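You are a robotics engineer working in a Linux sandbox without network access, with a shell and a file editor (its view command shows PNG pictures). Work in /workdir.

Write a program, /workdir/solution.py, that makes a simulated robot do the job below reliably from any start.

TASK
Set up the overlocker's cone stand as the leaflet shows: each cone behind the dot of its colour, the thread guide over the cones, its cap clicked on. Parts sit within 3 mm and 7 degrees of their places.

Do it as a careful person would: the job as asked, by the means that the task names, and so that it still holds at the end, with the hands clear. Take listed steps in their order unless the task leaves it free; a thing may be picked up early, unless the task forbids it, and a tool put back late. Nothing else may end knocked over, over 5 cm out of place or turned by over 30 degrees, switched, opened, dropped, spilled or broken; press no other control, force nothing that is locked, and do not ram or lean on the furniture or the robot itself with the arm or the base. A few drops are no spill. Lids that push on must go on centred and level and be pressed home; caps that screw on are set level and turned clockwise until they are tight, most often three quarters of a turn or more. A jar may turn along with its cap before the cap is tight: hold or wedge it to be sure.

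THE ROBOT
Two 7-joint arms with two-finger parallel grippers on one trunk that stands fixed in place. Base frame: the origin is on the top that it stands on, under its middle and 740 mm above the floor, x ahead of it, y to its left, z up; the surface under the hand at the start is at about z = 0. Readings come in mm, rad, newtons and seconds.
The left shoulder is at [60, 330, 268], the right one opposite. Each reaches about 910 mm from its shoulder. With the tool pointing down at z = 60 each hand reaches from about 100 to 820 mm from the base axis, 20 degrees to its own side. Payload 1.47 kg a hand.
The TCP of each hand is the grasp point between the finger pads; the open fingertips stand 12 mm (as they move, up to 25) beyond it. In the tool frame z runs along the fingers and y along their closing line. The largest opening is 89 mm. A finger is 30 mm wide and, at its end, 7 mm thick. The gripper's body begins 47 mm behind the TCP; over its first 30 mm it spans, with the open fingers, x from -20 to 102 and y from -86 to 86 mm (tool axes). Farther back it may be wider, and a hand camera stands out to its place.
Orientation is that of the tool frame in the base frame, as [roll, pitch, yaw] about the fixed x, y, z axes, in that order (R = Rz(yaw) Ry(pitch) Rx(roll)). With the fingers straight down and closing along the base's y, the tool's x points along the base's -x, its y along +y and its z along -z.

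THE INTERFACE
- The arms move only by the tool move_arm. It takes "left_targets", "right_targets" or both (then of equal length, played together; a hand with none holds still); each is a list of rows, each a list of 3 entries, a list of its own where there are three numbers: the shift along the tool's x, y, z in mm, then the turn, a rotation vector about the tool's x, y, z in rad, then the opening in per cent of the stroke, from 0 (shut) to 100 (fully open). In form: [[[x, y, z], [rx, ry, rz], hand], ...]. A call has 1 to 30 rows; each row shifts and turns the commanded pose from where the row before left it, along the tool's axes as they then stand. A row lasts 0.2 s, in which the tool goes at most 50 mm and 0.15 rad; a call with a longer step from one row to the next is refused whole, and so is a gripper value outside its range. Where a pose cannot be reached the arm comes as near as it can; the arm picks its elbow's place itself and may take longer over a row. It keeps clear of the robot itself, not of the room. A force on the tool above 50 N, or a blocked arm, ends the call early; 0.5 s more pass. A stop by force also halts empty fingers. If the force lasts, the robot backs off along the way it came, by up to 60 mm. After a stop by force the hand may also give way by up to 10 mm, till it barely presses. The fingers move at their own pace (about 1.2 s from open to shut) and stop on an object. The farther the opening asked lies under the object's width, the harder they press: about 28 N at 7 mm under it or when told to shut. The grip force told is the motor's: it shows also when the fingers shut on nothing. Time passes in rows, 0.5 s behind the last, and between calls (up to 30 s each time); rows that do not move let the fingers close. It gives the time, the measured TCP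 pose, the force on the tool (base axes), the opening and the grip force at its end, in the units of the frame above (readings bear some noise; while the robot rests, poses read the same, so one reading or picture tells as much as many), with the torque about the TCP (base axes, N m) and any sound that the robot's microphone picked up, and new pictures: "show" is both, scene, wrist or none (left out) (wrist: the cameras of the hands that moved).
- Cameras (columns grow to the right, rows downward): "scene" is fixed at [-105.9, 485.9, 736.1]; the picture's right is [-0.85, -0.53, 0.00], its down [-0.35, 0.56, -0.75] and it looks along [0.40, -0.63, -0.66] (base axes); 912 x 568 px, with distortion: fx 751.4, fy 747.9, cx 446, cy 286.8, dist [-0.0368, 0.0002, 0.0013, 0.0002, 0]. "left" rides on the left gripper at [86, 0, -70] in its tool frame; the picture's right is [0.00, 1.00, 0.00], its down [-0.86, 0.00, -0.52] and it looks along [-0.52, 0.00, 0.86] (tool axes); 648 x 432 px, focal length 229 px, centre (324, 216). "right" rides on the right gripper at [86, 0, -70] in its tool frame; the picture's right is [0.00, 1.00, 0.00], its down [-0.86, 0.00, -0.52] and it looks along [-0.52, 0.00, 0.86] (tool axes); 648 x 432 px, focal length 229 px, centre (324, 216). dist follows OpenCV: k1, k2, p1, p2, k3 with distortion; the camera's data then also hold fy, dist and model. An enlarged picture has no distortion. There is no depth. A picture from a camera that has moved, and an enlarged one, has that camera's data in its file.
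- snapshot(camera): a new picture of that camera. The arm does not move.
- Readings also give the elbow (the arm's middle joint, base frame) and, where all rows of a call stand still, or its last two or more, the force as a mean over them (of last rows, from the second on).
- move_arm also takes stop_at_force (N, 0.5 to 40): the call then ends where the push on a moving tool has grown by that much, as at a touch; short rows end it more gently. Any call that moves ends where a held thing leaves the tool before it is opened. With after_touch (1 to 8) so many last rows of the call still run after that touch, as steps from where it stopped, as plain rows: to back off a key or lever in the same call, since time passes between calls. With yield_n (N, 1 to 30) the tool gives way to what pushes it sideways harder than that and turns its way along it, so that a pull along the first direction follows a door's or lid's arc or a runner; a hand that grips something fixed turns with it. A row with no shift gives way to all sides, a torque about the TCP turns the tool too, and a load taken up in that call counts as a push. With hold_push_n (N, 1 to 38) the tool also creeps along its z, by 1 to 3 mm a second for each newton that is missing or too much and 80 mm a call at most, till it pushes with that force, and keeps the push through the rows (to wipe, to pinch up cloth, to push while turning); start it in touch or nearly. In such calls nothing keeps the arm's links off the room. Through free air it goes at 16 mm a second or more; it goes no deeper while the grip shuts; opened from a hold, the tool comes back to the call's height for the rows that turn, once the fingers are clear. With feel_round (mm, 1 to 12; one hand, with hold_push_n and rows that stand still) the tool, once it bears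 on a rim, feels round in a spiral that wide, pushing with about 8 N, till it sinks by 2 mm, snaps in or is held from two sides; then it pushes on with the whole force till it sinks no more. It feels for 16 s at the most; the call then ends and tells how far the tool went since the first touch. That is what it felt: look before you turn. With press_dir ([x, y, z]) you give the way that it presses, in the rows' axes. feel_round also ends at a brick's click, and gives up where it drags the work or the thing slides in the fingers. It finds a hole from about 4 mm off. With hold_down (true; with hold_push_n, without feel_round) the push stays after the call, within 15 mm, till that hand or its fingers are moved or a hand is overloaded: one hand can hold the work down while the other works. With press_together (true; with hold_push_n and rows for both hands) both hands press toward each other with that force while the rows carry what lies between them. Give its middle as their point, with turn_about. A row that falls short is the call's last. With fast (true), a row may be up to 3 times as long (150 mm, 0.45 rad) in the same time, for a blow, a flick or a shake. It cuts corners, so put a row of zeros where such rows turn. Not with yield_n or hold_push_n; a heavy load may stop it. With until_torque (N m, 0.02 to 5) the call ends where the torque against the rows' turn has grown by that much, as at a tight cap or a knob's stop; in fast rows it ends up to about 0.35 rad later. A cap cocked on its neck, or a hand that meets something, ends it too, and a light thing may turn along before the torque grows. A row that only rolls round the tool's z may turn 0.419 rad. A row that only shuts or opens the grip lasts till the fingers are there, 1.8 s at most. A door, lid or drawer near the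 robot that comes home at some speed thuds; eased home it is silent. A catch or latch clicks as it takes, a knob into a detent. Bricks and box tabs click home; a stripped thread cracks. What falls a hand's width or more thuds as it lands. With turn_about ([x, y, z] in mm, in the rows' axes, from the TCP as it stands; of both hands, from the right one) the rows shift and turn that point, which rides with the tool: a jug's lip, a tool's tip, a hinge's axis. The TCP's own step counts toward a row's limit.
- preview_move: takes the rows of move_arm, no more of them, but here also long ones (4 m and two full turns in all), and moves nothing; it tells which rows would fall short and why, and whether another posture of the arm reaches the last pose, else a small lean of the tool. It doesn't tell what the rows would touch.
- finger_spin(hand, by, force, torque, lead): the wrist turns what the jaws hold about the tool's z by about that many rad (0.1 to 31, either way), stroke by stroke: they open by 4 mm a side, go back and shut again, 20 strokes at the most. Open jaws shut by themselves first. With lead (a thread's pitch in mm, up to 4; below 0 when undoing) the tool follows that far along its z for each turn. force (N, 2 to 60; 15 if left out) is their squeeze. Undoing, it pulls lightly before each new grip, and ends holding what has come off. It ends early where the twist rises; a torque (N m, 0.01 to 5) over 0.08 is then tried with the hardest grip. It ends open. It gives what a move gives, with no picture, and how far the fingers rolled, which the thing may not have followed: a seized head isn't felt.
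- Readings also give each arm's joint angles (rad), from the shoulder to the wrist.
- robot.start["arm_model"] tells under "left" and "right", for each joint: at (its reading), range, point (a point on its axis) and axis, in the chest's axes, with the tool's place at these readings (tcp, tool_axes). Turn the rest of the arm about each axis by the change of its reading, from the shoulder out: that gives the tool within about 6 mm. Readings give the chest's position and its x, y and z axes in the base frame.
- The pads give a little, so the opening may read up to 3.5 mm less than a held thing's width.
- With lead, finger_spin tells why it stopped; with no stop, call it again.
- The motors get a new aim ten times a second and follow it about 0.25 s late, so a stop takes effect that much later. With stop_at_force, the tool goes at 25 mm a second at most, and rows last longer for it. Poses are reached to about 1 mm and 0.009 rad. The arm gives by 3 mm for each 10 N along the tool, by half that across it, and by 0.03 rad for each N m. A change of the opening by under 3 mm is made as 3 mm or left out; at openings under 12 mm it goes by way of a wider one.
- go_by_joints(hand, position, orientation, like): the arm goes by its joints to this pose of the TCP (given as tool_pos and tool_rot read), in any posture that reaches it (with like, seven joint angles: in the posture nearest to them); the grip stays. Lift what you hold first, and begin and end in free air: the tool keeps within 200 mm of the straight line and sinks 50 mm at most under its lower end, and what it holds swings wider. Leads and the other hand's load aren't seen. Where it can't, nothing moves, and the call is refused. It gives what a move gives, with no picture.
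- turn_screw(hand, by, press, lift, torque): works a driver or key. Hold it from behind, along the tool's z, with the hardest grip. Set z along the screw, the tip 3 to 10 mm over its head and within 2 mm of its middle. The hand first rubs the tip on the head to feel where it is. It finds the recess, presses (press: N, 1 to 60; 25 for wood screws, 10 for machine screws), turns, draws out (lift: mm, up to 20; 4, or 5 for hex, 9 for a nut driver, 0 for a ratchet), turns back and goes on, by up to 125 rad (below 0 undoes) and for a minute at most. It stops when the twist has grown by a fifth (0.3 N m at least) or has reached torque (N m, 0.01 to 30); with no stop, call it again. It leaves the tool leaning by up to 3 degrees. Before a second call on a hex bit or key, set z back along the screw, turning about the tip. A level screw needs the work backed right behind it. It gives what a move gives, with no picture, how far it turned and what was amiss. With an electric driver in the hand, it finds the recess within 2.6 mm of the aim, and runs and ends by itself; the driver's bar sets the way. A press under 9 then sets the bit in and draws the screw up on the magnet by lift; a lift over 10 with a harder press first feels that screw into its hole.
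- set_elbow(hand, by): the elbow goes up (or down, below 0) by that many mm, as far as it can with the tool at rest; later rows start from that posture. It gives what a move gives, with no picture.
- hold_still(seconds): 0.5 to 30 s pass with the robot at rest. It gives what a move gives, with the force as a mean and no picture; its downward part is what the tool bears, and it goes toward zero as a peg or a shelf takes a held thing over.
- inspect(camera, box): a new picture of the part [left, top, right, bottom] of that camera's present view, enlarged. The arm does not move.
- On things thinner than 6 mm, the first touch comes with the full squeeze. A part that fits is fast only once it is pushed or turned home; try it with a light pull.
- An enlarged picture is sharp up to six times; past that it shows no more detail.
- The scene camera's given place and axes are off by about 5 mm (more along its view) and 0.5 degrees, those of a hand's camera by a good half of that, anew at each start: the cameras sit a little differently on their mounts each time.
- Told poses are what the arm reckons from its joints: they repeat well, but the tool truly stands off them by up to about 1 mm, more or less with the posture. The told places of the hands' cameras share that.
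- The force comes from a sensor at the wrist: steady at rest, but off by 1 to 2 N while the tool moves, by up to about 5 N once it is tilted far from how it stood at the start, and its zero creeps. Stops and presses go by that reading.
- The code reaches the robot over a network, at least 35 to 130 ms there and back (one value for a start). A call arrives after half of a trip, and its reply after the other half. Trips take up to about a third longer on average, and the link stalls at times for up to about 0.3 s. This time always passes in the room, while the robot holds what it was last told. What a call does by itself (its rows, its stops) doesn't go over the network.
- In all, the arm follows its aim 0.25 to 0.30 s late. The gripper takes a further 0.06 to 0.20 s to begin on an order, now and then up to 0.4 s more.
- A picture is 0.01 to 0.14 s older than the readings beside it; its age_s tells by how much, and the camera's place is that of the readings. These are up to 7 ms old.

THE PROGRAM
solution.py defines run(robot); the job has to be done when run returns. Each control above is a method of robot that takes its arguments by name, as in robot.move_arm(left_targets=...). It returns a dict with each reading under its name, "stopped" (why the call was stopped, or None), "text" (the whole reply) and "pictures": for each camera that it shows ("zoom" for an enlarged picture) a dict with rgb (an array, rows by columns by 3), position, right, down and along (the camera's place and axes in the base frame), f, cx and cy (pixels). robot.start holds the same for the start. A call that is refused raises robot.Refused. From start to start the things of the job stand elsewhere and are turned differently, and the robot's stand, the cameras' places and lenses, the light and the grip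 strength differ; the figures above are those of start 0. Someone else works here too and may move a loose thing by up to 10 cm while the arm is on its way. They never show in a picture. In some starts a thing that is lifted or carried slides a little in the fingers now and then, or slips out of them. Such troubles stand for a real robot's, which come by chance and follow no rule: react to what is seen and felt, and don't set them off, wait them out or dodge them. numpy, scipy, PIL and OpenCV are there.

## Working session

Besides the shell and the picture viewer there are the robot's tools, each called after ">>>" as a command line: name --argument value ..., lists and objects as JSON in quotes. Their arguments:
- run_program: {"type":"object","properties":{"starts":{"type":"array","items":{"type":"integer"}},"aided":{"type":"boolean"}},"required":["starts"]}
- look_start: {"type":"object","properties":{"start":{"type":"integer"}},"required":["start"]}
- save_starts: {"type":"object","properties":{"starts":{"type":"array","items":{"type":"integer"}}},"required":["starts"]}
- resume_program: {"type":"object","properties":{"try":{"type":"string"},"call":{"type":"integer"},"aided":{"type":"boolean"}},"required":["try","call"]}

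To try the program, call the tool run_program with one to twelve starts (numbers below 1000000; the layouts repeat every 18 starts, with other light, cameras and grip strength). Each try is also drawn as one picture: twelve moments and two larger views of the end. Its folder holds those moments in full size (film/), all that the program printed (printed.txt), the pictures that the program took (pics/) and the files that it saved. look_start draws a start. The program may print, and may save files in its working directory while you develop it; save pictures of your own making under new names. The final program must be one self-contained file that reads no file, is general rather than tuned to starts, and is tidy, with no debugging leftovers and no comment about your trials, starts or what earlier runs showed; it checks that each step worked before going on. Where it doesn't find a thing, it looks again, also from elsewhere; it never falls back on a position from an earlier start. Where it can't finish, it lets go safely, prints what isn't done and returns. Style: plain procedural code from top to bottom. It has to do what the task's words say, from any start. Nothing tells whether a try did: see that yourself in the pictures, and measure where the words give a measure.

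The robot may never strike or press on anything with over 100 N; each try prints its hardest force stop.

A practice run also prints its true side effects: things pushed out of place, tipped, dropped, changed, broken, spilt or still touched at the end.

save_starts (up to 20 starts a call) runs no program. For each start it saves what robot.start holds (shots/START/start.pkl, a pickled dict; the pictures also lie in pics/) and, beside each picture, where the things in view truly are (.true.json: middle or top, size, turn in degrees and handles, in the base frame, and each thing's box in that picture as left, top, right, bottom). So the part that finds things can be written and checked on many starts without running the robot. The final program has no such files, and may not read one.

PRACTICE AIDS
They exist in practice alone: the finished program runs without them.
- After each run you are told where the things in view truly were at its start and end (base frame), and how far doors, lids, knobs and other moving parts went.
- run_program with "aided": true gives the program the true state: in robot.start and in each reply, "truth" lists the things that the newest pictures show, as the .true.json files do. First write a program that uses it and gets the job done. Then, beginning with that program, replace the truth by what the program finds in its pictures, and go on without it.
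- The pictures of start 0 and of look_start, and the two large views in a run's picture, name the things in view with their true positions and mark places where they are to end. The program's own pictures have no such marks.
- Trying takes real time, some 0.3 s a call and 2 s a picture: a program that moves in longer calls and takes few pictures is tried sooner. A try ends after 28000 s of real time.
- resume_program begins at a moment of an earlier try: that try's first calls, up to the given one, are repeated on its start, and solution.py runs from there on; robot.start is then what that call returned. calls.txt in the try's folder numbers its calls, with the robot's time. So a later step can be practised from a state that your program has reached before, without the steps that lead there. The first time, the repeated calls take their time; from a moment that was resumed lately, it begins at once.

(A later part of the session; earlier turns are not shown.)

```bash
cd /workdir && cat src/b_motion.py
```

```text
# ---------------------------------------------------------------- moving the arms

SHOULDERS = {'left': np.array([60.0, 330.0, 268.0]), 'right': np.array([60.0, -330.0, 268.0])}
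OUTWARD = {'left': 1, 'right': -1}
UPPER_ARM, FOREARM, WRIST_OFFSET, HAND_LENGTH = 297.7, 351.2, 76.0, 247.0
STROKE = 89.2
DOWN = turn(y=np.pi)                        # fingers straight down, closing along the base's y


def fingertips(opening):
    """How far the fingertips stand beyond the TCP."""
    return np.sqrt(55 ** 2 - (opening / 2 - 8.2) ** 2) - 30


def bearing(hand, pose):
    return np.arctan2(pose[1, 3] - SHOULDERS[hand][1], pose[0, 3] - SHOULDERS[hand][0])


def radius(hand, pose):
    return np.linalg.norm(pose[:2, 3] - SHOULDERS[hand][:2])


def around(hand, angle, distance, z, twist):
    """A downward tool pose given about the arm's own axis; twist 0 has the camera on the inside."""
    return shift(*SHOULDERS[hand][:2], z) @ turn(z=angle) @ shift(distance) @ turn(z=twist) @ DOWN


def posture(hand, tool, flipped):
    """The arm with its elbow up at this tool pose, or None if it is too near a limit there.

    With the wrist flipped over, the hand gets close to the arm's own base but less far out.
    """
    axis = tool[:3, 2]
    back = tool[:3, 3] - HAND_LENGTH * axis - SHOULDERS[hand]
    forearm = unit(back * [1, 1, 0])
    for _ in range(5):
        wrist = back + (1 if flipped else -1) * WRIST_OFFSET * unit(forearm - forearm @ axis * axis)
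        span = np.linalg.norm(wrist)
        if not 172 < span < 632:
            return None
        q1 = np.arctan2(wrist[1], wrist[0])
        q2 = (np.arctan2(np.hypot(*wrist[:2]), wrist[2]) - 0.1773
              - np.arccos((UPPER_ARM ** 2 + span ** 2 - FOREARM ** 2) / (2 * UPPER_ARM * span)))
        q4 = np.arccos((span ** 2 - UPPER_ARM ** 2 - FOREARM ** 2) / (2 * UPPER_ARM * FOREARM)) + 0.4
        frame = (turn(z=q1) @ turn(y=q2 + q4))[:3, :3]
        forearm = frame[:, 2]
    rest = frame.T @ tool[:3, :3] * [-1, -1, 1]
    mirror = -OUTWARD[hand]
    q5 = mirror * np.arctan2(rest[1, 2], rest[0, 2])
    q6 = np.arccos(np.clip(rest[2, 2], -1, 1))
    q7 = mirror * np.arctan2(rest[2, 1], -rest[2, 0])
    if flipped:
        if not -1.2 < q5 < 0.25 or q6 > 1.6:
            return None
        q5, q6, q7 = min(q5 + np.pi, 2.85), -q6, wrapped(q7 + np.pi)
    if abs(q7) > (2.75 if flipped else 2.85) or abs(q5) > 2.85 or not 0.4 < abs(q6) < 2.6 or abs(q1) > 2.6:
        return None
    return SimpleNamespace(angles=[mirror * q1, q2, 0, q4, q5, q6, q7], span=span,
                           wrist=wrist + SHOULDERS[hand], forearm=forearm)


def tool_pose(job, hand):
    pose = shift(*job.now[hand + '_tool_pos'])
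    pose[:3, :3] = Rotation.from_euler('xyz', job.now[hand + '_tool_rot']).as_matrix()
    return pose


def command(job, hand, control, /, **arguments):
    """Runs one control that moves an arm, and returns why it stopped early ('' if it did not)."""
    job.now = control(**arguments)
    stopped = job.now['stopped'] or ''
    job.heard += ' ' + str(job.now.get('heard', ''))
    job.aim[hand] = tool_pose(job, hand)
    if 'left the tool' in stopped and job.held:
        raise Mishap('it slipped out of the fingers')
    if 'out of reach' in job.now['text']:
        raise Mishap(f'the {hand} arm fell short')
    return stopped


def rows_to(job, hand, goal, step):
    """Equal rows that lead straight from the commanded pose to the goal."""
    start = job.aim[hand]
    way = start[:3, :3].T @ (goal[:3, 3] - start[:3, 3])
    spin = Rotation.from_matrix(start[:3, :3].T @ goal[:3, :3]).as_rotvec()
    count = 1 + int(max(np.linalg.norm(way) / step, np.linalg.norm(spin) / 0.14))
    return [[(turn(*spin * i / count)[:3, :3].T @ way / count).tolist(), (spin / count).tolist(),
             min(100.0, job.opening[hand] / STROKE * 100)] for i in range(count)]


def line(job, hand, goal, step=45, touch=None):
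    """Moves straight to the goal. With `touch` (N) it ends at a contact, and then returns True."""
    start = job.aim[hand]
    rows = rows_to(job, hand, goal, step)
    guard = {'stop_at_force': touch} if touch else {}
    for first in range(0, len(rows), 30):
        stopped = command(job, hand, job.robot.move_arm, **{hand + '_targets': rows[first:first + 30]}, **guard)
        if stopped and not touch:
            raise Mishap('the hand met something on its way')
        if stopped:
            if "row's line" in stopped:
                way = unit(goal[:3, 3] - start[:3, 3])
                reached = start[:3, 3] + way * ((job.aim[hand][:3, 3] - start[:3, 3]) @ way)
                job.aim[hand] = shift(*reached - goal[:3, 3]) @ goal
            return True
    if np.linalg.norm(job.aim[hand][:3, 3] - goal[:3, 3]) < 2.5:
        job.aim[hand] = goal
    return False


def in_reach(job, hand, goal):
    rows = rows_to(job, hand, goal, 45)
    return 'every row is in reach' in job.robot.preview_move(**{hand + '_targets': rows})['text']


def set_fingers(job, hand, opening):
    aim = job.aim[hand]
    job.opening[hand] = opening
    command(job, hand, job.robot.move_arm, **{hand + '_targets': rows_to(job, hand, aim, 1)})
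    job.aim[hand] = aim


def press(job, hand, force, seconds=1.2, **options):
    rows = rows_to(job, hand, job.aim[hand], 1) * round(seconds / 0.2)
    return command(job, hand, job.robot.move_arm, **{hand + '_targets': rows}, hold_push_n=force, **options)


def arc(hand, start, goal, flipped, count):
    """Poses on the way round the arm's own axis, with the wrist rolling through its free range."""
    ends = []
    for pose in (start, goal):
        twist = heading(pose) - bearing(hand, pose)
        place = [bearing(hand, pose), radius(hand, pose), pose[2, 3], wrapped(twist) if flipped else twist % (2 * np.pi)]
        slant = inverse(around(hand, *place)) @ pose
        ends.append(np.r_[place, Rotation.from_matrix(slant[:3, :3]).as_rotvec()])
    return [around(hand, *place[:4]) @ turn(*place[4:]) for place in np.linspace(*ends, count + 1)[1:]]


def by_joints(job, hand, goal, flipped):
    """Goes to a pose by the joints, which also puts the elbow back up. Returns False if it cannot."""
    arm = posture(hand, goal, flipped)
    if arm is None:
        return False
    try:
        stopped = command(job, hand, job.robot.go_by_joints, hand=hand, position=goal[:3, 3].tolist(),
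                          orientation=Rotation.from_matrix(goal[:3, :3]).as_euler('xyz').tolist(),
                          like=[float(angle) for angle in arm.angles])
    except job.robot.Refused:
        return False
    if stopped:
        raise Mishap('the arm met something on its way')
    job.aim[hand] = goal
    return True


def leaning(hand, pose):
    """The pose leant sideways, which takes a flipped wrist off its limit."""
    angle = bearing(hand, pose)
    place = shift(*pose[:3, 3])
    return place @ turn(*0.2 * OUTWARD[hand] * np.array([np.cos(angle), np.sin(angle), 0])) @ inverse(place) @ pose


def swing(job, hand, goal, flipped):
    """Goes to a pose through free air, by the first of three ways that the arm allows."""
    def by_way_of(poses):
        return all(by_joints(job, hand, pose, flipped) for pose in poses)

    legs = 1 + int(abs(bearing(hand, goal) - bearing(hand, job.aim[hand])) / 1.4)
    if by_way_of(arc(hand, job.aim[hand], goal, flipped, legs)):
        return
    if not job.held:
        raise Mishap(f'the {hand} arm cannot go there')
    way = [job.aim[hand]] + arc(hand, job.aim[hand], goal, flipped, legs)
    if not (flipped and by_way_of([leaning(hand, pose) for pose in way] + [goal])):
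        for pose in arc(hand, job.aim[hand], goal, flipped, 4):
            line(job, hand, pose)


def is_flipped(job, hand):
    return job.now[hand + '_joint angles'][5] < 0


def raised(job, tool, hang=25.0):
    """The tool drawn back along its axis till what hangs under it passes over everything."""
    return tool @ shift(z=(job.tallest + 55 + hang - tool[2, 3]) / tool[2, 2])


def sideways(job, hand):
    """The nearer of the two twists that suit the wrist both ways round."""
    twist = wrapped(heading(job.aim[hand]) - bearing(hand, job.aim[hand]))
    return np.pi / 2 if twist > 0 else -np.pi / 2


def park(job, hand):
    swing(job, hand, around(hand, 1.3 * OUTWARD[hand], 450, 330, sideways(job, hand)), is_flipped(job, hand))


def travel(job, hand, goal, flipped):
    """Brings a raised hand to another raised pose, after the other arm has made way."""
    for other in job.at_work - {hand}:
        park(job, other)
    job.at_work = {hand}
    if flipped != is_flipped(job, hand):
        open_air = around(hand, np.clip(bearing(hand, goal), -0.7, 0.7), 330, 370, sideways(job, hand))
        swing(job, hand, open_air, not flipped)
        swing(job, hand, open_air, flipped)
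    swing(job, hand, goal, flipped)
```

```bash
cd /workdir && cat src/d_plan.py src/e_job.py src/z_dev.py
```

```text
# ---------------------------------------------------------------- choosing how to take and place a part

COLUMN = np.vstack([disc(1, z) for z in range(0, 331, 30)])


def take_stock(job):
    """Gathers the points that the hands keep clear of."""
    job.skins = [(item, moved(item.pose, SKINS[item.kind])) for item in job.things + job.built]
    job.tallest = max([points[:, 2].max() for _, points in job.skins] + [150.0])


def obstacles(job, hand, pose, without=None):
    """The points of everything near a pose, and those of the two arms' bases."""
    points = np.vstack([points for item, points in job.skins if item is not without] + [job.clutter])
    bases = np.vstack([COLUMN * [size, size, 1] + [*SHOULDERS[arm][:2], 0]
                       for arm in SHOULDERS for size in [62 if arm == hand else 125]])
    return [group[np.linalg.norm(group[:, :2] - pose[:2, 3], axis=1) < 260] for group in (points, bases)]


def ground(job, points):
    """The height of the table or the mat under these points."""
    inside = np.abs(moved(inverse(job.mat), points)[:, :2]) < job.mat_size / 2
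    return MAT * inside.all(axis=1)


def hand_clearances(tool, opening, tip, points):
    """The gaps between the points and the hand's pieces, each taken with all that lies behind it."""
    half = opening / 2
    # lowest x, highest x, half width in y, front z
    pieces = np.array([[-15, 15, half + 8, tip], [-15, 15, half + 15, tip - 8], [-18, 18, half + 28, -15],
                       [-18, 18, half + 44, -35], [-37, 102, 50, -47], [-56, 102, 55, -82]]).T[:, :, None]
    x, y, z = moved(inverse(tool), points).T
    outside = np.maximum([np.maximum(pieces[0] - x, x - pieces[1]), np.abs(y) - pieces[2], z - pieces[3]], 0)
    return np.linalg.norm(outside, axis=0).min(axis=1, initial=100)


def grips(kind, pitches):
    """Poses of the tool in a part's frame, with the hand leaning by each pitch about the closing line."""
    handling = HANDLING[kind]
    for pitch in pitches:
        aside = 11 * np.sign(pitch)
        height = max(handling.tips, 2 + 4 * abs(np.tan(pitch)))
        grip = shift(z=height) @ turn(y=pitch) @ DOWN @ shift(aside, 0, -fingertips(handling.width))
        for spin in (0, np.pi) if handling.sides == 1 else (0,):
            yield abs(pitch), turn(z=spin) @ grip


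def stances(job, hand, kind, pose, grip, hang, without=None):
    """The best way in each of the arm's two postures to hold a part that stands at this pose."""
    handling = HANDLING[kind]
    points, bases = obstacles(job, hand, pose, without)
    beside = points[np.linalg.norm(moved(inverse(pose), points)[:, :2], axis=1) > handling.width / 2 + 6]
    beside, tall = np.vstack([beside, bases]), points[points[:, 2] > 100]
    tip = fingertips(handling.width)
    corners = np.vstack([oblong(30, handling.width, tip), oblong(30, handling.width + 16, tip),
                         oblong(30, handling.wide + 16, fingertips(handling.wide))])
    best = {}
    for spin in np.linspace(0, 2 * np.pi, handling.sides or 36, endpoint=False):
        tool = pose @ turn(z=spin) @ grip
        tips = moved(tool, corners)
        if tool[2, 2] > -0.5 or (tips[:, 2] < ground(job, tips)).any():
            continue
        gaps = None
        for flipped in (False, True):
            arm = posture(hand, tool, flipped)
            high = arm and posture(hand, raised(job, tool, hang), flipped)
            if not high:
                continue
            if gaps is None:
                gaps = hand_clearances(tool, handling.wide, tip, beside)
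            joints = arm.wrist - np.outer([0, 70, 140], arm.forearm)
            room = np.r_[gaps, np.linalg.norm(tall[:, None] - joints, axis=2).min(initial=200) - 55]
            if room.min() < 2:
                continue
            roll = arm.angles[6]
            cost = (np.sum(12 / room) + flipped + (max(0, high.span - 560) / 20) ** 2
                    + (max(0, 200 - arm.span) / 12) ** 2 + (3 * max(0, abs(roll) - 2.2)) ** 2
                    + 0.2 * abs(roll - job.now[hand + '_joint angles'][6]))
            if any(name == hand and np.allclose(tool, other, atol=0.3) for name, other in job.barred):
                cost += 50
            if flipped not in best or cost < best[flipped].cost:
                best[flipped] = SimpleNamespace(cost=cost, tool=tool, spin=spin, flipped=flipped)
    return best


def hang_of(grip):
    return max(25.0, grip[2, 3])


def plan_part(job, items, seat, askew=True):
    """The cheapest plan to bring one of these like things to the seat, or None.

    The wrist cannot turn over with a load. A thing that can only be taken askew, or only in a way
    that does not reach the seat, gets a plan without a `put`: it is first set down somewhere better.
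    """
    take_stock(job)
    kind, plans = items[0].kind, []
    for pitches in [(0.0,), (0.3, -0.3, 0.55, -0.55, 0.8, -0.8)][:2 if askew and kind in STANDS_ALONE else 1]:
        for hand in SHOULDERS:
            for pitch, grip in grips(kind, pitches):
                rest = seat @ shift(z=HANDLING[kind].short)
                puts = {} if pitch else stances(job, hand, kind, rest, grip, hang_of(grip))
                for item in items if puts or kind in STANDS_ALONE else []:
                    for take in stances(job, hand, kind, item.pose, grip, hang_of(grip), item).values():
                        cost = (take.cost + 20 * pitch + 6 * (job.at_work != {hand})
                                + 5 * (take.flipped != is_flipped(job, hand)))
                        put = puts.get(take.flipped)
                        if put or kind in STANDS_ALONE:
                            plans.append(SimpleNamespace(cost=cost + (put.cost if put else 40), item=item,
                                                         hand=hand, grip=grip, take=take, put=put))
        if plans and min(plan.cost for plan in plans) < 60:
            break
    return min(plans, key=lambda plan: plan.cost, default=None)


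def free_spot(job, plan, seat):
    """A clear place on the mat from where the held part can go on to its seat, and the stance there."""
    take_stock(job)
    kind = plan.item.kind
    length, width = job.mat_size / 2 - 38
    spots = moved(job.mat, [[x, y, 0] for x in np.linspace(-length, length, 9) for y in np.linspace(-width, width, 33)])
    points = np.vstack([points for _, points in job.skins])[::3]
    room = np.array([np.linalg.norm(points[:, :2] - spot[:2], axis=1).min() for spot in spots])
    detour = sum(np.linalg.norm(spots[:, :2] - pose[:2, 3], axis=1) for pose in (plan.item.pose, seat))
    options = []
    for index in np.argsort(detour / 20 - np.minimum(room, 65)):
        spot = shift(*spots[index])
        put = room[index] > 36 and stances(job, plan.hand, kind, spot, plan.grip, hang_of(plan.grip)).get(plan.take.flipped)
        onward = put and plan_part(job, [thing(kind, spot)], seat, askew=False)
        if onward and onward.put:
            options.append((put.cost + onward.cost, spot, put))
        if len(options) == 8:
            break
    if not options:
        raise Mishap('there is no room to set it down')
    return min(options, key=lambda option: option[0])[1:]


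# ---------------------------------------------------------------- taking and placing a part

def is_holding(job, hand, kind):
    return (job.now[hand + '_gripper_force'] > 1.5
            and abs(job.now[hand + '_grip_width'] - HANDLING[kind].width) < 5.5)


def take(job, plan, seat):
    """Looks at the part again and again on the way to it, and lifts it.

    Returns the plan that was followed, or None if the looks call for another approach.
    """
    hand, item = plan.hand, plan.item
    handling = HANDLING[item.kind]
    job.opening[hand] = handling.wide
    travel(job, hand, raised(job, plan.take.tool), plan.take.flipped)
    expected = item.pose
    look_again(job, hand)
    if apart(item.pose, expected) > 15:
        return None
    above = shift(z=plan.grip[2, 3] - handling.height - 55)
    if not in_reach(job, hand, plan.take.tool):
        job.barred.append((hand, plan.take.tool))
        return None
    line(job, hand, plan.take.tool @ above)
    if not measure_loose(job, hand, item):
        forget(job, item)
        raise Mishap('it is not where it was seen')
    fresh = plan_part(job, [item], seat)
    if (fresh is None or fresh.hand != hand or fresh.take.flipped != plan.take.flipped
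            or lean(inverse(plan.take.tool) @ fresh.take.tool) > 0.1
            or abs(wrapped(heading(fresh.take.tool) - heading(plan.take.tool))) > 0.4):
        rise(job, hand)
        return None
    tool = fresh.take.tool
    line(job, hand, tool @ shift(z=handling.tips - handling.height - 12))
    if line(job, hand, tool, step=5, touch=6):
        raise Mishap('the fingers met something on the way down')
    set_fingers(job, hand, handling.squeeze if fresh.put else max(0, handling.squeeze - 3))
    if not is_holding(job, hand, item.kind):
        raise Mishap('the fingers did not close on it')
    forget(job, item)
    job.held = fresh
    if line(job, hand, tool @ shift(z=-28), step=5, touch=12):
        raise Mishap('it does not come free')
    line(job, hand, raised(job, tool, hang_of(fresh.grip)))
    return fresh


def let_go(job, hand, kind):
    job.held = None
    set_fingers(job, hand, HANDLING[kind].wide)


def set_down(job, plan, seat):
    """Stands the held part on a clear piece of the mat, from where it can be taken squarely."""
    hand = plan.hand
    spot, put = free_spot(job, plan, seat)
    travel(job, hand, raised(job, put.tool, hang_of(plan.grip)), put.flipped)
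    line(job, hand, put.tool @ shift(z=-20))
    line(job, hand, shift(z=-1) @ put.tool, step=2.5, touch=4)
    let_go(job, hand, plan.item.kind)
    job.things.append(thing(plan.item.kind, spot, plan.item.colour))
    take_stock(job)
    rise(job, hand)


def ease_in(job, hand, kind, seat, grip):
    """Lowers the held part into its seat by feel. Returns whether it went all the way."""
    handling = HANDLING[kind]
    mouth, bottom = handling.depth, handling.short

    def height():
        return (inverse(seat) @ tool_pose(job, hand) @ inverse(grip))[2, 3]

    def lower(to, step):
        way = seat[:3, 2] * (to - (inverse(seat) @ job.aim[hand] @ inverse(grip))[2, 3])
        return line(job, hand, shift(*way) @ job.aim[hand], step, touch=5)

    line(job, hand, seat @ shift(z=mouth + 6) @ grip)
    if lower(mouth - 5, 1.5) and height() > mouth - 4:
        press(job, hand, 9, feel_round=4)
        if height() > mouth - 2.5:
            return False
    for _ in range(4):
        if height() < bottom + 10 or not lower(bottom + 6, 5):
            if not lower(bottom if bottom else -3, 2):
                return True
        if height() < bottom + 3:
            return True
        press(job, hand, 10, seconds=0.8, yield_n=2)
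    return height() < bottom + 3


def click_on(job, hand, seat):
    """Presses the cap till it snaps: in the fingers first, then harder with the shut fingertips."""
    job.heard = ''
    press(job, hand, 16, seconds=1.6)
    let_go(job, hand, 'cap')
    if 'snap' not in job.heard:
        top = seat @ shift(z=HANDLING['cap'].height + fingertips(0)) @ turn(z=heading(job.aim[hand]) - heading(seat)) @ DOWN
        line(job, hand, top @ shift(z=-40))
        set_fingers(job, hand, 0)
        line(job, hand, top @ shift(z=-12))
        line(job, hand, top @ shift(z=3), step=1.5, touch=4)
        press(job, hand, 34, seconds=2)
    return 'snap' in job.heard


def put_in(job, plan, slot):
    """Carries the held part to its seat, fits it, lets go, and looks whether it sits there."""
    hand, kind, put = plan.hand, plan.item.kind, plan.put
    handling = HANDLING[kind]
    travel(job, hand, raised(job, put.tool, hang_of(plan.grip)), put.flipped)
    for _ in range(3):
        # The guide's arm would hide the mast from the camera, so that look is from one side.
        aside = 35 if kind == 'guide' else 0
        seat = seat_of(job, kind, slot) @ turn(z=put.spin)
        line(job, hand, seat @ shift(0, aside, handling.depth + handling.gap) @ plan.grip)
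        measure_seat(job, hand, kind, slot)
        grip = measure_grip(job, hand, plan)
        seat = seat_of(job, kind, slot) @ turn(z=put.spin)
        if aside:
            line(job, hand, seat @ shift(z=handling.depth + 25) @ grip)
        if ease_in(job, hand, kind, seat, grip):
            break
    else:
        raise Mishap('it does not go into its seat')
    clicked = click_on(job, hand, seat) if kind == 'cap' else let_go(job, hand, kind) is None
    placed = thing(kind, seat_of(job, kind, slot), plan.item.colour)
    top = placed.pose[2, 3] + max(handling.height, handling.depth)
    line(job, hand, job.aim[hand] @ shift(z=job.aim[hand][2, 3] - top - 65))
    if not sits(job, hand, placed):
        raise Mishap('it does not sit in its place')
    job.built.append(placed)
    job.fitted[kind, slot] = placed
    take_stock(job)
    rise(job, hand)
    if not clicked:
        print('The cap sits on its stud, but no click was heard.')


def seat_of(job, kind, slot):
    """Where a part's foot belongs, by what it rests on."""
    if kind == 'pin':
        return job.plate.pose @ shift(0, SLOTS[slot], PLATE - 18)
    if kind == 'felt':
        return job.fitted['pin', slot].pose @ shift(z=18)
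    if kind in ('holder', 'cone'):
        return job.fitted['pin', slot].pose @ shift(z=28)
    if kind == 'thick mast':
        return job.plate.pose @ shift(SOCKET, 0, 8.3)
    if kind == 'thin mast':
        return job.fitted['thick mast', 0].pose @ shift(z=138)
    if kind == 'guide':
        return job.fitted['thin mast', 0].pose @ shift(z=89)
    return job.fitted['guide', 0].pose @ shift(z=14)


def rise(job, hand, hang=25.0):
    high = raised(job, job.aim[hand], hang)
    if high[2, 3] > job.aim[hand][2, 3] + 5:
        line(job, hand, high)


def put_back(job, plan):
    """Returns the held part to where it came from."""
    hand, tool = plan.hand, plan.take.tool
    rise(job, hand, hang_of(plan.grip))
    travel(job, hand, raised(job, tool, hang_of(plan.grip)), plan.take.flipped)
    line(job, hand, tool @ shift(z=-40))
    line(job, hand, tool, step=2.5, touch=5)
    job.things.append(plan.item)
    take_stock(job)


def back_off(job, kind):
    """After a mishap: frees the working hand safely and takes it up out of the way."""
    for hand in job.at_work:
        job.aim[hand] = tool_pose(job, hand)
        if job.held and is_holding(job, hand, kind):
            job.barred += [(hand, job.held.put.tool)] if job.held.put else []
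            put_back(job, job.held)
        let_go(job, hand, kind)
        rise(job, hand)


def fit_part(job, kind, slot):
    """Gets one part into its place, trying afresh after each mishap. Returns whether it is there."""
    colour = job.dots[slot] if kind == 'cone' else None
    surveys = 0
    for _ in range(14):
        try:
            seat = seat_of(job, kind, slot)
            items = [item for item in job.things if item.kind == kind and item.colour == colour]
            plan = plan_part(job, items, seat) if items else None
            if plan is None:
                surveys += 1
                if surveys > 3:
                    return False
                survey(job, surveys)
                continue
            plan = take(job, plan, seat)
            if plan and plan.put:
                put_in(job, plan, slot)
                return True
            if plan:
                set_down(job, plan, seat)
        except Mishap as mishap:
            print(f'{kind} {slot + 1}: {mishap}')
            back_off(job, kind)
    return False


STEPS = ([(kind, slot) for kind in ('pin', 'felt', 'holder', 'cone') for slot in range(4)]
         + [(kind, 0) for kind in ('thick mast', 'thin mast', 'guide', 'cap')])


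def run(robot):
    job = SimpleNamespace(robot=robot, now=robot.start, heard='', at_work=set(SHOULDERS), held=None,
                          things=[], built=[], fitted={}, barred=[], tallest=180.0, clutter=np.zeros((0, 3)),
                          opening={hand: STROKE for hand in SHOULDERS},
                          mounts={hand: np.eye(4) for hand in SHOULDERS})
    job.aim = {hand: tool_pose(job, hand) for hand in SHOULDERS}
    get_bearings(job)
    for index, (kind, slot) in enumerate(STEPS):
        if not fit_part(job, kind, slot):
            print('Not done:', ', '.join(f'{kind} {slot + 1}' for kind, slot in STEPS[index:]))
            break
    for hand in job.at_work:
        park(job, hand)


# ---- dev wrapper
import builtins,traceback
_log=open('log.txt','w')
np.set_printoptions(precision=1,suppress=True,linewidth=200)
def print(*a): builtins.print(*a,file=_log,flush=True)
_KNOWN=('time','text','pictures','truth','arm_model','stopped','head pan, tilt')
class _Spy:
    def __init__(s,r): s.r=r; s.n=0; s.start=r.start; s.Refused=r.Refused
    def __getattr__(s,name):
        def f(**k):
            s.n+=1; h=k.get('hand') or k.get('camera') or ('left' if 'left_targets' in k else 'right')
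            try: r=getattr(s.r,name)(**k)
            except s.r.Refused as e: print('#%d REFUSED'%s.n,name,str(e)[:200],np.array(k.get('position',0))); raise
            if name=='preview_move':
                if 'every row' not in r['text']: print('#%d preview'%s.n,r['text'][:250])
            elif name not in('snapshot','inspect'):
                ex={a:b for a,b in r.items() if not a.startswith(('left_','right_','chest','right joints','left joints','stopped in')) and a not in _KNOWN}
                opt={a:b for a,b in k.items() if a in('stop_at_force','hold_push_n','feel_round','yield_n')}
                print('   #%d %.0fs %s %s'%(s.n,r['time'],h[0],'J' if name=='go_by_joints' else 'm'),np.array(r[h+'_tool_pos']),'F',np.array(r[h+'_contact_force']),'w',r[h+'_grip_width'],r[h+'_gripper_force'],list(opt.values()) or '',np.array(r[h+'_joint angles']) if name=='go_by_joints' else '',(r['stopped'] or '')[:90].replace('the force on the tool changed by as much as was asked','touch'),ex or '')
            return r
        return f
_run,_take,_fit=run,take,fit_part
def take(job,plan,seat):
    print(' take',plan.item.kind,plan.item.pose[:3,3],'lean %.2f'%lean(plan.item.pose),plan.hand,'cost %.0f'%plan.cost,'flip',plan.take.flipped,plan.put and plan.put.flipped,'toollean %.2f'%(np.pi-lean(plan.take.tool)))
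    return _take(job,plan,seat)
def fit_part(job,kind,slot):
    print('==',kind,slot); return _fit(job,kind,slot)
def run(robot):
    try: _run(_Spy(robot))
    except Exception: print('CRASH',traceback.format_exc())
```

```bash
cd /workdir && cat src/c1_fit.py src/c2_find.py
```

```text
# ---------------------------------------------------------------- fitting a shape to pictures

BODIES = {kind: [np.unique(ConvexHull(np.vstack([ring[::1 + len(ring) // 40] for ring in rings])).equations.round(4), axis=0)
                 for rings, _ in shape] for kind, shape in SHAPES.items()}


def project(view, points):
    """The pixels where points show, and how many pixels make a millimetre there."""
    local = (points - view.camera[:3, 3]) @ view.camera[:3, :3]
    scale = view.f / np.maximum(local[..., 2:], 5)
    return local[..., :2] * scale + view.centre, scale[..., 0]


def sample(image, pixels):
    return cv2.remap(image, pixels.astype(np.float32), None, cv2.INTER_LINEAR)


def blot(mask, pixels):
    cv2.fillConvexPoly(mask, cv2.convexHull(pixels.round().astype(np.int32)), 0)


def view_of(job, hand, reply):
    """A hand camera's picture, with where it was taken from and which of it is clear of the hand."""
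    picture = reply['pictures'].get('zoom') or reply['pictures'][hand]
    camera = shift(*picture['position'])
    camera[:3, :3] = np.c_[picture['right'], picture['down'], picture['along']]
    view = SimpleNamespace(hand=hand, camera=camera @ job.mounts[hand], f=picture['f'], rgb=picture['rgb'],
                           centre=np.array([picture['cx'], picture['cy']]) - 0.5, edges={}, tints={},
                           clear=np.pad(np.ones(np.subtract(picture['rgb'].shape[:2], 6), np.float32), 3))
    half = job.now[hand + '_grip_width'] / 2
    finger = np.vstack([oblong(31, 10, fingertips(2 * half) + 1, 0, half + 4.5),
                        oblong(33, 26, -25, 0, half + 12.5), oblong(33, 26, -60, 0, half + 12.5)])
    knuckle = np.vstack([oblong(38, 24, -12, 0, half + 16), oblong(38, half + 30, -60, 0, half / 2 + 35)])
    palm = np.vstack(block(72, 130, -80, -46, -4))
    for corners in (finger, finger * [1, -1, 1], knuckle, knuckle * [1, -1, 1], palm):
        blot(view.clear, project(view, moved(tool_pose(job, hand), corners))[0])
    return view


def is_behind(eye, points, pose, planes):
    """Which of the points a convex body hides from the eye."""
    heights = moved(inverse(pose), np.vstack([eye, points])) @ planes[:, :3].T + planes[:, 3] + 0.25
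    start, end = heights[0], heights[1:]
    crossing = start / (start - end + 1e-9)
    enters = np.where(start > 0, np.where(end > 0, 2, crossing), 0).max(axis=1)
    leaves = np.where((start <= 0) & (end > 0), crossing, 1).min(axis=1)
    return enters < leaves


def in_sight(view, points, items):
    """Which of the points are in the picture and hidden neither by the hand nor by these things."""
    pixels, _ = project(view, points)
    seen = sample(view.clear, pixels[None])[0] > 0.5
    low, high = pixels[seen].min(axis=0, initial=1e6), pixels[seen].max(axis=0, initial=-1e6)
    for item in items:
        covered, _ = project(view, moved(item.pose, CORNERS[item.kind]))
        if (covered.min(axis=0) < high).all() and (covered.max(axis=0) > low).all():
            for planes in BODIES[item.kind]:
                seen[seen] = ~is_behind(view.camera[:3, 3], points[seen], item.pose, planes)
    return seen


def outline(view, item, others):
    """Points on the edges that a thing shows in a picture, and the pixel directions across these edges."""
    lines = []
    for rings, edges in SHAPES[item.kind]:
        corners = np.vstack(rings)
        pixels, _ = project(view, moved(item.pose, corners))
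        lines += [corners[cv2.convexHull(pixels.astype(np.float32), returnPoints=False)[:, 0]]] + edges
    lines = [moved(item.pose, along_edges(line, max(2.5, np.ptp(CORNERS[item.kind]) / 100))) for line in lines]
    starts, ends = np.vstack(lines), np.vstack([np.roll(line, -1, axis=0) for line in lines])
    seen = in_sight(view, (starts + ends) / 2, [item] + others)
    along = unit(project(view, ends[seen])[0] - project(view, starts[seen])[0])
    return (starts + ends)[seen] / 2, along[:, ::-1] * [1, -1]


def edge_strength(view, blur, pixels, across):
    """How clearly, from 0 to 1, the picture changes in the direction `across` at each row of pixels."""
    blur = round(max(1.0, blur))
    if blur not in view.edges:
        smooth = cv2.GaussianBlur(view.rgb + np.float32(12), (0, 0), blur)
        level = cv2.GaussianBlur(smooth, (0, 0), 2 * blur)
        red, green, blue = np.moveaxis((cv2.Sobel(smooth, -1, 1, 0) + 1j * cv2.Sobel(smooth, -1, 0, 1)) / level, 2, 0)
        squares = (0.3 * blur) ** 2 * ((red + green + blue) ** 2 / 9 + 2 * (red - green) ** 2 + 2 * (blue - green) ** 2)
        view.edges[blur] = np.dstack([squares.real, squares.imag]).astype(np.float32)
    doubled = np.c_[across[:, 0] ** 2 - across[:, 1] ** 2, 2 * across[:, 0] * across[:, 1]]
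    step = np.sqrt(np.maximum(0, np.einsum('ijk,ik->ij', sample(view.edges[blur], pixels), doubled)))
    return step / (step + 0.1)


def match_edges(view, item, others, reach):
    """Pairs the thing's outline with the nearest edges of the picture, up to `reach` mm away.

    Gives the points, the normals of the planes through the eye that they should lie in, and the
    weights of these pairs; None where the thing is out of sight.
    """
    points, across = outline(view, item, others)
    if len(points) < 8:
        return None
    pixels, scale = project(view, points)
    steps = np.linspace(-1, 1, 25)
    probes = pixels[:, None] + across[:, None] * (np.maximum(reach * scale, 1.5)[:, None] * steps)[..., None]
    strength = edge_strength(view, np.median(scale) * reach / 7, probes, across)
    peaks = (strength >= np.roll(strength, 1, axis=1)) & (strength >= np.roll(strength, -1, axis=1))
    merit = (strength * peaks * np.exp(-steps ** 2))[:, 1:-1]
    found = probes[np.arange(len(points)), merit.argmax(axis=1) + 1]
    normals = np.c_[across, -np.sum(across * (found - view.centre), axis=1) / view.f] @ view.camera[:3, :3].T
    return SimpleNamespace(view=view, points=points, normals=normals, weights=merit.max(axis=1),
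                           noise=np.maximum(reach / 4, 0.5 / scale))


def misfit(match, motion):
    """The weighted gaps between matched edges once the thing has moved; wild ones count for little."""
    gaps = np.sum((moved(motion, match.points) - match.view.camera[:3, 3]) * match.normals, axis=1) / match.noise
    return match.weights * gaps / np.sqrt(1 + gaps ** 2 / 2) * np.sqrt(min(1, 60 / len(gaps)))


def change_in(frame, change):
    """The motion in the base frame for a shift and a turn in this frame's axes."""
    return frame @ shift(*change[:3]) @ turn(*change[3:]) @ inverse(frame)


def scan(views, item, others, frame, span):
    """Shifts the thing, by up to `span` along the frame's axes, to where its outline meets most edges."""
    step = max(1.2, max(span) / (8 if min(span) else 12))
    grid = np.stack(np.meshgrid(*[step * np.arange(-(size // step), size // step + 1) for size in span]), axis=-1)
    shifts = grid.reshape(-1, 3) @ frame[:3, :3].T
    score = -0.03 * np.linalg.norm(shifts, axis=1) / max(span)
    for view in views:
        points, across = outline(view, item, others)
        if len(points) >= 8:
            few = slice(None, None, 1 + len(points) // 200)
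            pixels, scale = project(view, points[few, None] + shifts)
            score += edge_strength(view, 0.5 * step * np.median(scale), pixels, across[few]).mean(axis=0)
    item.pose = shift(*shifts[score.argmax()]) @ item.pose


def fit(views, item, others, frame, slack, span=None):
    """Moves the thing so that its outline lies on the pictures' edges. Returns how well it does, 0 to 1.

    `slack` tells how far off the thing's pose is likely to be, as shifts along and turns about the
    axes of `frame`; `span` asks for a wider search first.
    """
    guess = item.pose
    if span:
        scan(views, item, others, frame, span)
    frame = item.pose @ inverse(guess) @ frame
    start, slack, amounts = item.pose, np.array(slack, float), np.zeros(6)
    for reach in (4, 2.5, 2.5, 1.5, 1.0, 0.7):
        matches = [match for view in views for match in [match_edges(view, item, others, reach)] if match]
        if not matches:
            return 0.0
        undo = start @ inverse(item.pose)

        def residuals(amounts):
            motion = change_in(frame, amounts * slack) @ undo
            return np.concatenate([misfit(match, motion) for match in matches] + [amounts])

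        amounts = least_squares(residuals, amounts, method='lm', max_nfev=40).x
        item.pose = change_in(frame, amounts * slack) @ start
    return np.concatenate([match.weights for match in matches]).mean()


def calibrate(job, hand, views):
    """Works out how a camera really sits on its mount, from its pictures of the plate from all round."""
    for span in (18, 5):
        sights = []
        for view in views:
            seen = thing('plate', job.plate.pose)
            if fit([view], seen, [], seen.pose, (5, 5, 10, 0.01, 0.01, 0.01), (span, span, span)) > 0.33:
                sights.append((match_edges(view, seen, [], 1.5), inverse(seen.pose)))

        def poses(amounts):
            return (change_in(np.eye(4), amounts[:6] * (4, 4, 10, 0.006, 0.006, 0.006)),
                    change_in(job.plate.pose, amounts[6:] * (8, 8, 0, 0, 0, 0.03)) @ job.plate.pose)

        def residuals(amounts):
            mount, pose = poses(amounts)
            return np.concatenate([misfit(match, match.view.camera @ inverse(match.view.camera @ mount) @ pose @ undo)
                                   for match, undo in sights] + [amounts])

        mount, job.plate.pose = poses(least_squares(residuals, np.zeros(12)).x)
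        job.mounts[hand] = job.mounts[hand] @ mount
        for view in views:
            view.camera = view.camera @ mount


# ---------------------------------------------------------------- finding things by their colour

CELL = 3.0                                  # the table is searched in squares of this size

# The lowest and the highest redness, blueness and brightness of each tint, against white.
TINTS = {
    'white': ((-0.13, -0.07, -0.65), (0.07, 0.18, 9)),
    'steel': ((-0.14, -0.07, -1.4), (0.1, 0.25, 9)),
    'dark': ((-0.14, -0.11, -9), (0.14, 0.3, -0.55)),
    'olive': ((-0.45, -0.26, -9), (-0.15, 0, -0.1)),
    'table': ((0.01, -0.35, -9), (0.2, -0.06, 9)),
    'wood': ((0.12, -0.55, -9), (0.33, -0.18, 9)),
    'orange': ((0.33, -9, -9), (0.8, -0.55, 9)),
    'red': ((0.85, -0.3, -9), (9, 9, 9)),
    'blue': ((-0.7, 0.45, -9), (0.2, 9, 9)),
    'green': ((-9, -9, -9), (-0.6, 0, 9)),
    'yellow': ((0, -9, -9), (0.31, -0.8, 9)),
}
TINT_OF = {'mat': 'olive', 'plate': 'white', 'rack': 'wood', 'block': 'wood', 'pin': 'steel', 'felt': 'dark',
           'holder': 'orange', 'thick mast': 'steel', 'thin mast': 'steel', 'guide': 'white', 'cap': 'dark'}

# By how much a thing may be tipped over when it is at rest.
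RESTS = {'pin': [1.571], 'holder': [0, 1.692, np.pi], 'cone': [0, 1.669], 'thick mast': [1.556],
         'thin mast': [1.524], 'cap': [0, 1.571, np.pi]}
TILTS = list(disc(0.35, 0)[::8])


def log_colours(rgb):
    """Redness, blueness and brightness, such that a change of light only adds a constant."""
    red, green, blue = np.moveaxis(np.log(rgb + np.float32(4)), -1, 0)
    return np.stack([red - green, blue - green, green], axis=-1)


def white_in(views):
    """What white looks like in one camera: the colour of the lightest patches that are not burnt out."""
    pixels = np.vstack([view.rgb[:len(view.rgb) // 2].reshape(-1, 3) for view in views])
    pixels = pixels[pixels.max(axis=1) < 250]
    lightness = pixels.min(axis=1)
    return np.median(log_colours(pixels[lightness >= np.percentile(lightness, 97)]), axis=0)


def tinted(job, view, tint):
    """1 where the picture has this tint. Steel also has to stand out from what it lies on."""
    if tint not in view.tints:
        colours = log_colours(cv2.GaussianBlur(view.rgb, (0, 0), 0.7))
        mask = cv2.inRange(colours - job.whites[view.hand], *np.array(TINTS[tint], float)) > 0
        if tint == 'steel':
            background = log_colours(cv2.medianBlur(view.rgb, 1 + 2 * int(view.f / 12)))
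            mask &= np.linalg.norm((colours - background) * [1, 1, 0.8], axis=2) > 0.1
        view.tints[tint] = mask.astype(np.float32)
    return view.tints[tint]


def ground(job, points):
    """The height of the table, or of the mat or the plate, under these points."""
    heights = np.zeros(points.shape[:-1])
    for item in job.built:
        if item.kind in ('mat', 'plate'):
            (low, high), _ = SHAPES[item.kind][0]
            level = moved(inverse(item.pose), points)[..., :2]
            inside = ((level > low[2, :2]) & (level < low[0, :2])).all(axis=-1)
            heights[inside] = np.maximum(heights[inside], item.pose[2, 3] + high[0, 2])
    return heights


def ground_grid(job, low, high):
    """Points all over the ground between two corners."""
    x, y = np.meshgrid(np.arange(low[0], high[0], CELL), np.arange(low[1], high[1], CELL))
    grid = np.dstack([x, y, np.zeros_like(x)])
    grid[..., 2] = ground(job, grid)
    return grid


def votes(job, views, grid, tint, heights, known=()):
    """For each point of the grid, the share of the pictures that show the tint at all these heights over it."""
    total, weight = np.zeros((2, *grid.shape[:2]), np.float32)
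    for view in views:
        clear = view.clear.copy()
        for item in known:
            for rings, _ in SHAPES[item.kind]:
                blot(clear, project(view, moved(item.pose, np.vstack(rings)))[0])
        spots = [project(view, grid + [0, 0, height]) for height in heights]
        seen = np.min([sample(clear, pixels) for pixels, _ in spots], axis=0) * spots[0][1] ** 2
        total += seen * np.min([sample(tinted(job, view, tint), pixels) for pixels, _ in spots], axis=0)
        weight += seen
    return total / (weight + 0.02)


def is_open_table(job, point):
    return (cv2.pointPolygonTest(job.table, point[:2], False) > 0
            and np.linalg.norm(job.clutter[:, :2] - point[:2], axis=1).min(initial=99) > 15)


def resting(kind, tip):
    """The pose of a thing that rests tipped over by this angle, with its main body over the origin."""
    pose = turn(y=tip) @ shift(*-np.vstack(SHAPES[kind][0][0]).mean(axis=0))
    return shift(z=-moved(pose, CORNERS[kind])[:, 2].min()) @ pose


def is_round(kind, pose):
    """Whether a thing in this pose looks the same however it is turned about the vertical."""
    return len(SHAPES[kind][0][0][0]) > 4 and bool(abs(pose[2, 2]) > 0.8)


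def hunches(job, views, grid, kind, tint, tip, count):
    """The poses in which a thing's footprint best covers patches of its tint on the table."""
    rest = resting(kind, tip)
    bodies = [moved(rest, np.vstack(rings)) for rings, _ in SHAPES[kind]]
    size, height = np.linalg.norm(np.vstack(bodies)[:, :2], axis=1).max(), bodies[0][:, 2].max()
    known = [item for item in job.things + job.built if item.kind in HANDLING or item.kind == 'rack']
    shares = votes(job, views, grid, tint, [0.2 * height, 0.85 * height] if height > 30 else [0.8 * height], known)
    half = int(size / CELL) + 5
    yaws, flips = ([0], [0]) if is_round(kind, rest) else (np.arange(0, np.pi, min(0.26, 8 / size)), [0, np.pi])
    best, best_yaw = np.zeros((2, *shares.shape), np.float32)
    for yaw in yaws:
        free = np.ones((2 * half + 1, 2 * half + 1), np.float32)
        for body in bodies:
            blot(free, moved(turn(z=yaw), body)[:, :2] / CELL + half)
        footprint, margin = 1 - free, free - cv2.erode(free, np.ones((7, 7)))
        kernel = footprint / footprint.sum() - margin / margin.sum()
        score = cv2.filter2D(shares, -1, kernel, borderType=cv2.BORDER_CONSTANT)
        best_yaw[score > best], best = yaw, np.maximum(best, score)
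    peaks = np.argwhere((best == cv2.dilate(best, np.ones((11, 11)))) & (best > 0.12))
    peaks = [tuple(peak) for peak in peaks if is_open_table(job, grid[tuple(peak)])]
    return [shift(*grid[peak]) @ turn(z=best_yaw[peak] + flip) @ rest
            for peak in sorted(peaks, key=lambda peak: -best[peak])[:count] for flip in flips]


def homes(job, kind):
    """The holes that a pin or a mast can stand in."""
    if kind == 'pin':
        return [item.pose @ shift(0, y) for item in job.built if item.kind == 'rack' for y in RACK]
    if 'mast' in kind:
        return [item.pose for item in job.built if item.kind == 'block']
    return []


def beside(job, item):
    """Everything that is known but this thing, and but the mat, which hides nothing."""
    return [other for other in job.things + job.built if other is not item and other.kind != 'mat']


def inner_points(item):
    corners = moved(item.pose, np.vstack([along_edges(ring, 20)[::1 + len(ring) // 10]
                                          for ring in SHAPES[item.kind][0][0]]))
    return np.vstack([middle(item) + share * (corners - middle(item)) for share in (0.5, 0.8)])


def best_views(job, views, item):
    """The few pictures that show a thing largest."""
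    points = inner_points(item)
    merits = [in_sight(view, points, beside(job, item)).mean() * project(view, middle(item))[1] for view in views]
    return [views[index] for index in np.argsort(merits)[::-1][:4] if merits[index] > 0.3 * max(merits)]


def fill(job, views, item):
    """How much of a thing shows its tint, 0 to 1; 1 where the pictures show too little of it to tell."""
    points = inner_points(item)
    shown = [sample(tinted(job, view, item.colour or TINT_OF[item.kind]), project(view, points)[0][None])[0]
             [in_sight(view, points, beside(job, item))] for view in views]
    shown = np.concatenate(shown + [[]])
    return shown.mean() if len(shown) > 0.6 * len(points) else 1.0


def settle(job, views, item, span):
    """Fits a thing at the height and the lean that it is thought to have."""
    spin = 0.1 * (not is_round(item.kind, item.pose))
    item.score = fit(views, item, beside(job, item), shift(*middle(item)), (3, 3, 0.4, 0.008, 0.008, spin), (span, span, 0))


def unsettle(job, views, item, tilts):
    """Tries whether a thing rests on something instead, starting from each tilt; it takes a clearly better fit."""
    spin = 0.1 * (not is_round(item.kind, item.pose))
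    centre, start, to_beat = shift(*middle(item)), item.pose, item.score + 0.03
    for tilt in tilts:
        trial = thing(item.kind, centre @ turn(*tilt) @ inverse(centre) @ start)
        score = fit(views, trial, beside(job, item), centre, (3, 3, 4, 0.15, 0.15, spin), (10, 10, 14 * (len(views) > 1)))
        if score > to_beat:
            item.pose, item.score, to_beat = trial.pose, score, score


def overlap(item, other):
    return np.linalg.norm(middle(item) - middle(other)) < (25 if item.kind == other.kind else 10)


def find(job, views, grid, kind, colour=None, wanted=1, places=()):
    """Up to `wanted` things of one kind that the pictures show and that are not known yet.

    They are looked for at the given places, and, until enough are found, all over the grid.
    """
    known = [item for item in job.things + job.built if item.kind in HANDLING]
    found = []
    for anywhere in (False, True):
        poses = places if not anywhere else [
            pose for tip in RESTS.get(kind, [0])
            for pose in hunches(job, views, grid, kind, colour or TINT_OF[kind], tip, wanted + 2)]
        trials = [thing(kind, pose, colour) for pose in poses]
        for item in trials:
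            item.views = best_views(job, views, item)
            settle(job, item.views, item, 12)
        for item in trials if anywhere and kind in HANDLING else []:
            if not any(other.score > 0.52 and overlap(item, other) for other in trials):
                unsettle(job, item.views, item, [(0, 0, 0)] + TILTS * is_round(kind, item.pose))
        for item in trials:
            item.score *= 0.65 ** sum(overlap(item, other) for other in job.refuted)
            item.score *= 1 if TINT_OF.get(kind) == 'steel' else np.sqrt(fill(job, item.views, item))
        for item in sorted(trials, key=lambda item: -item.score):
            if item.score > (0.3 if kind in HANDLING else 0.15) and not any(overlap(item, other) for other in known + found):
                found.append(item)
        if len(found) >= wanted:
            break
    return found[:wanted]
```

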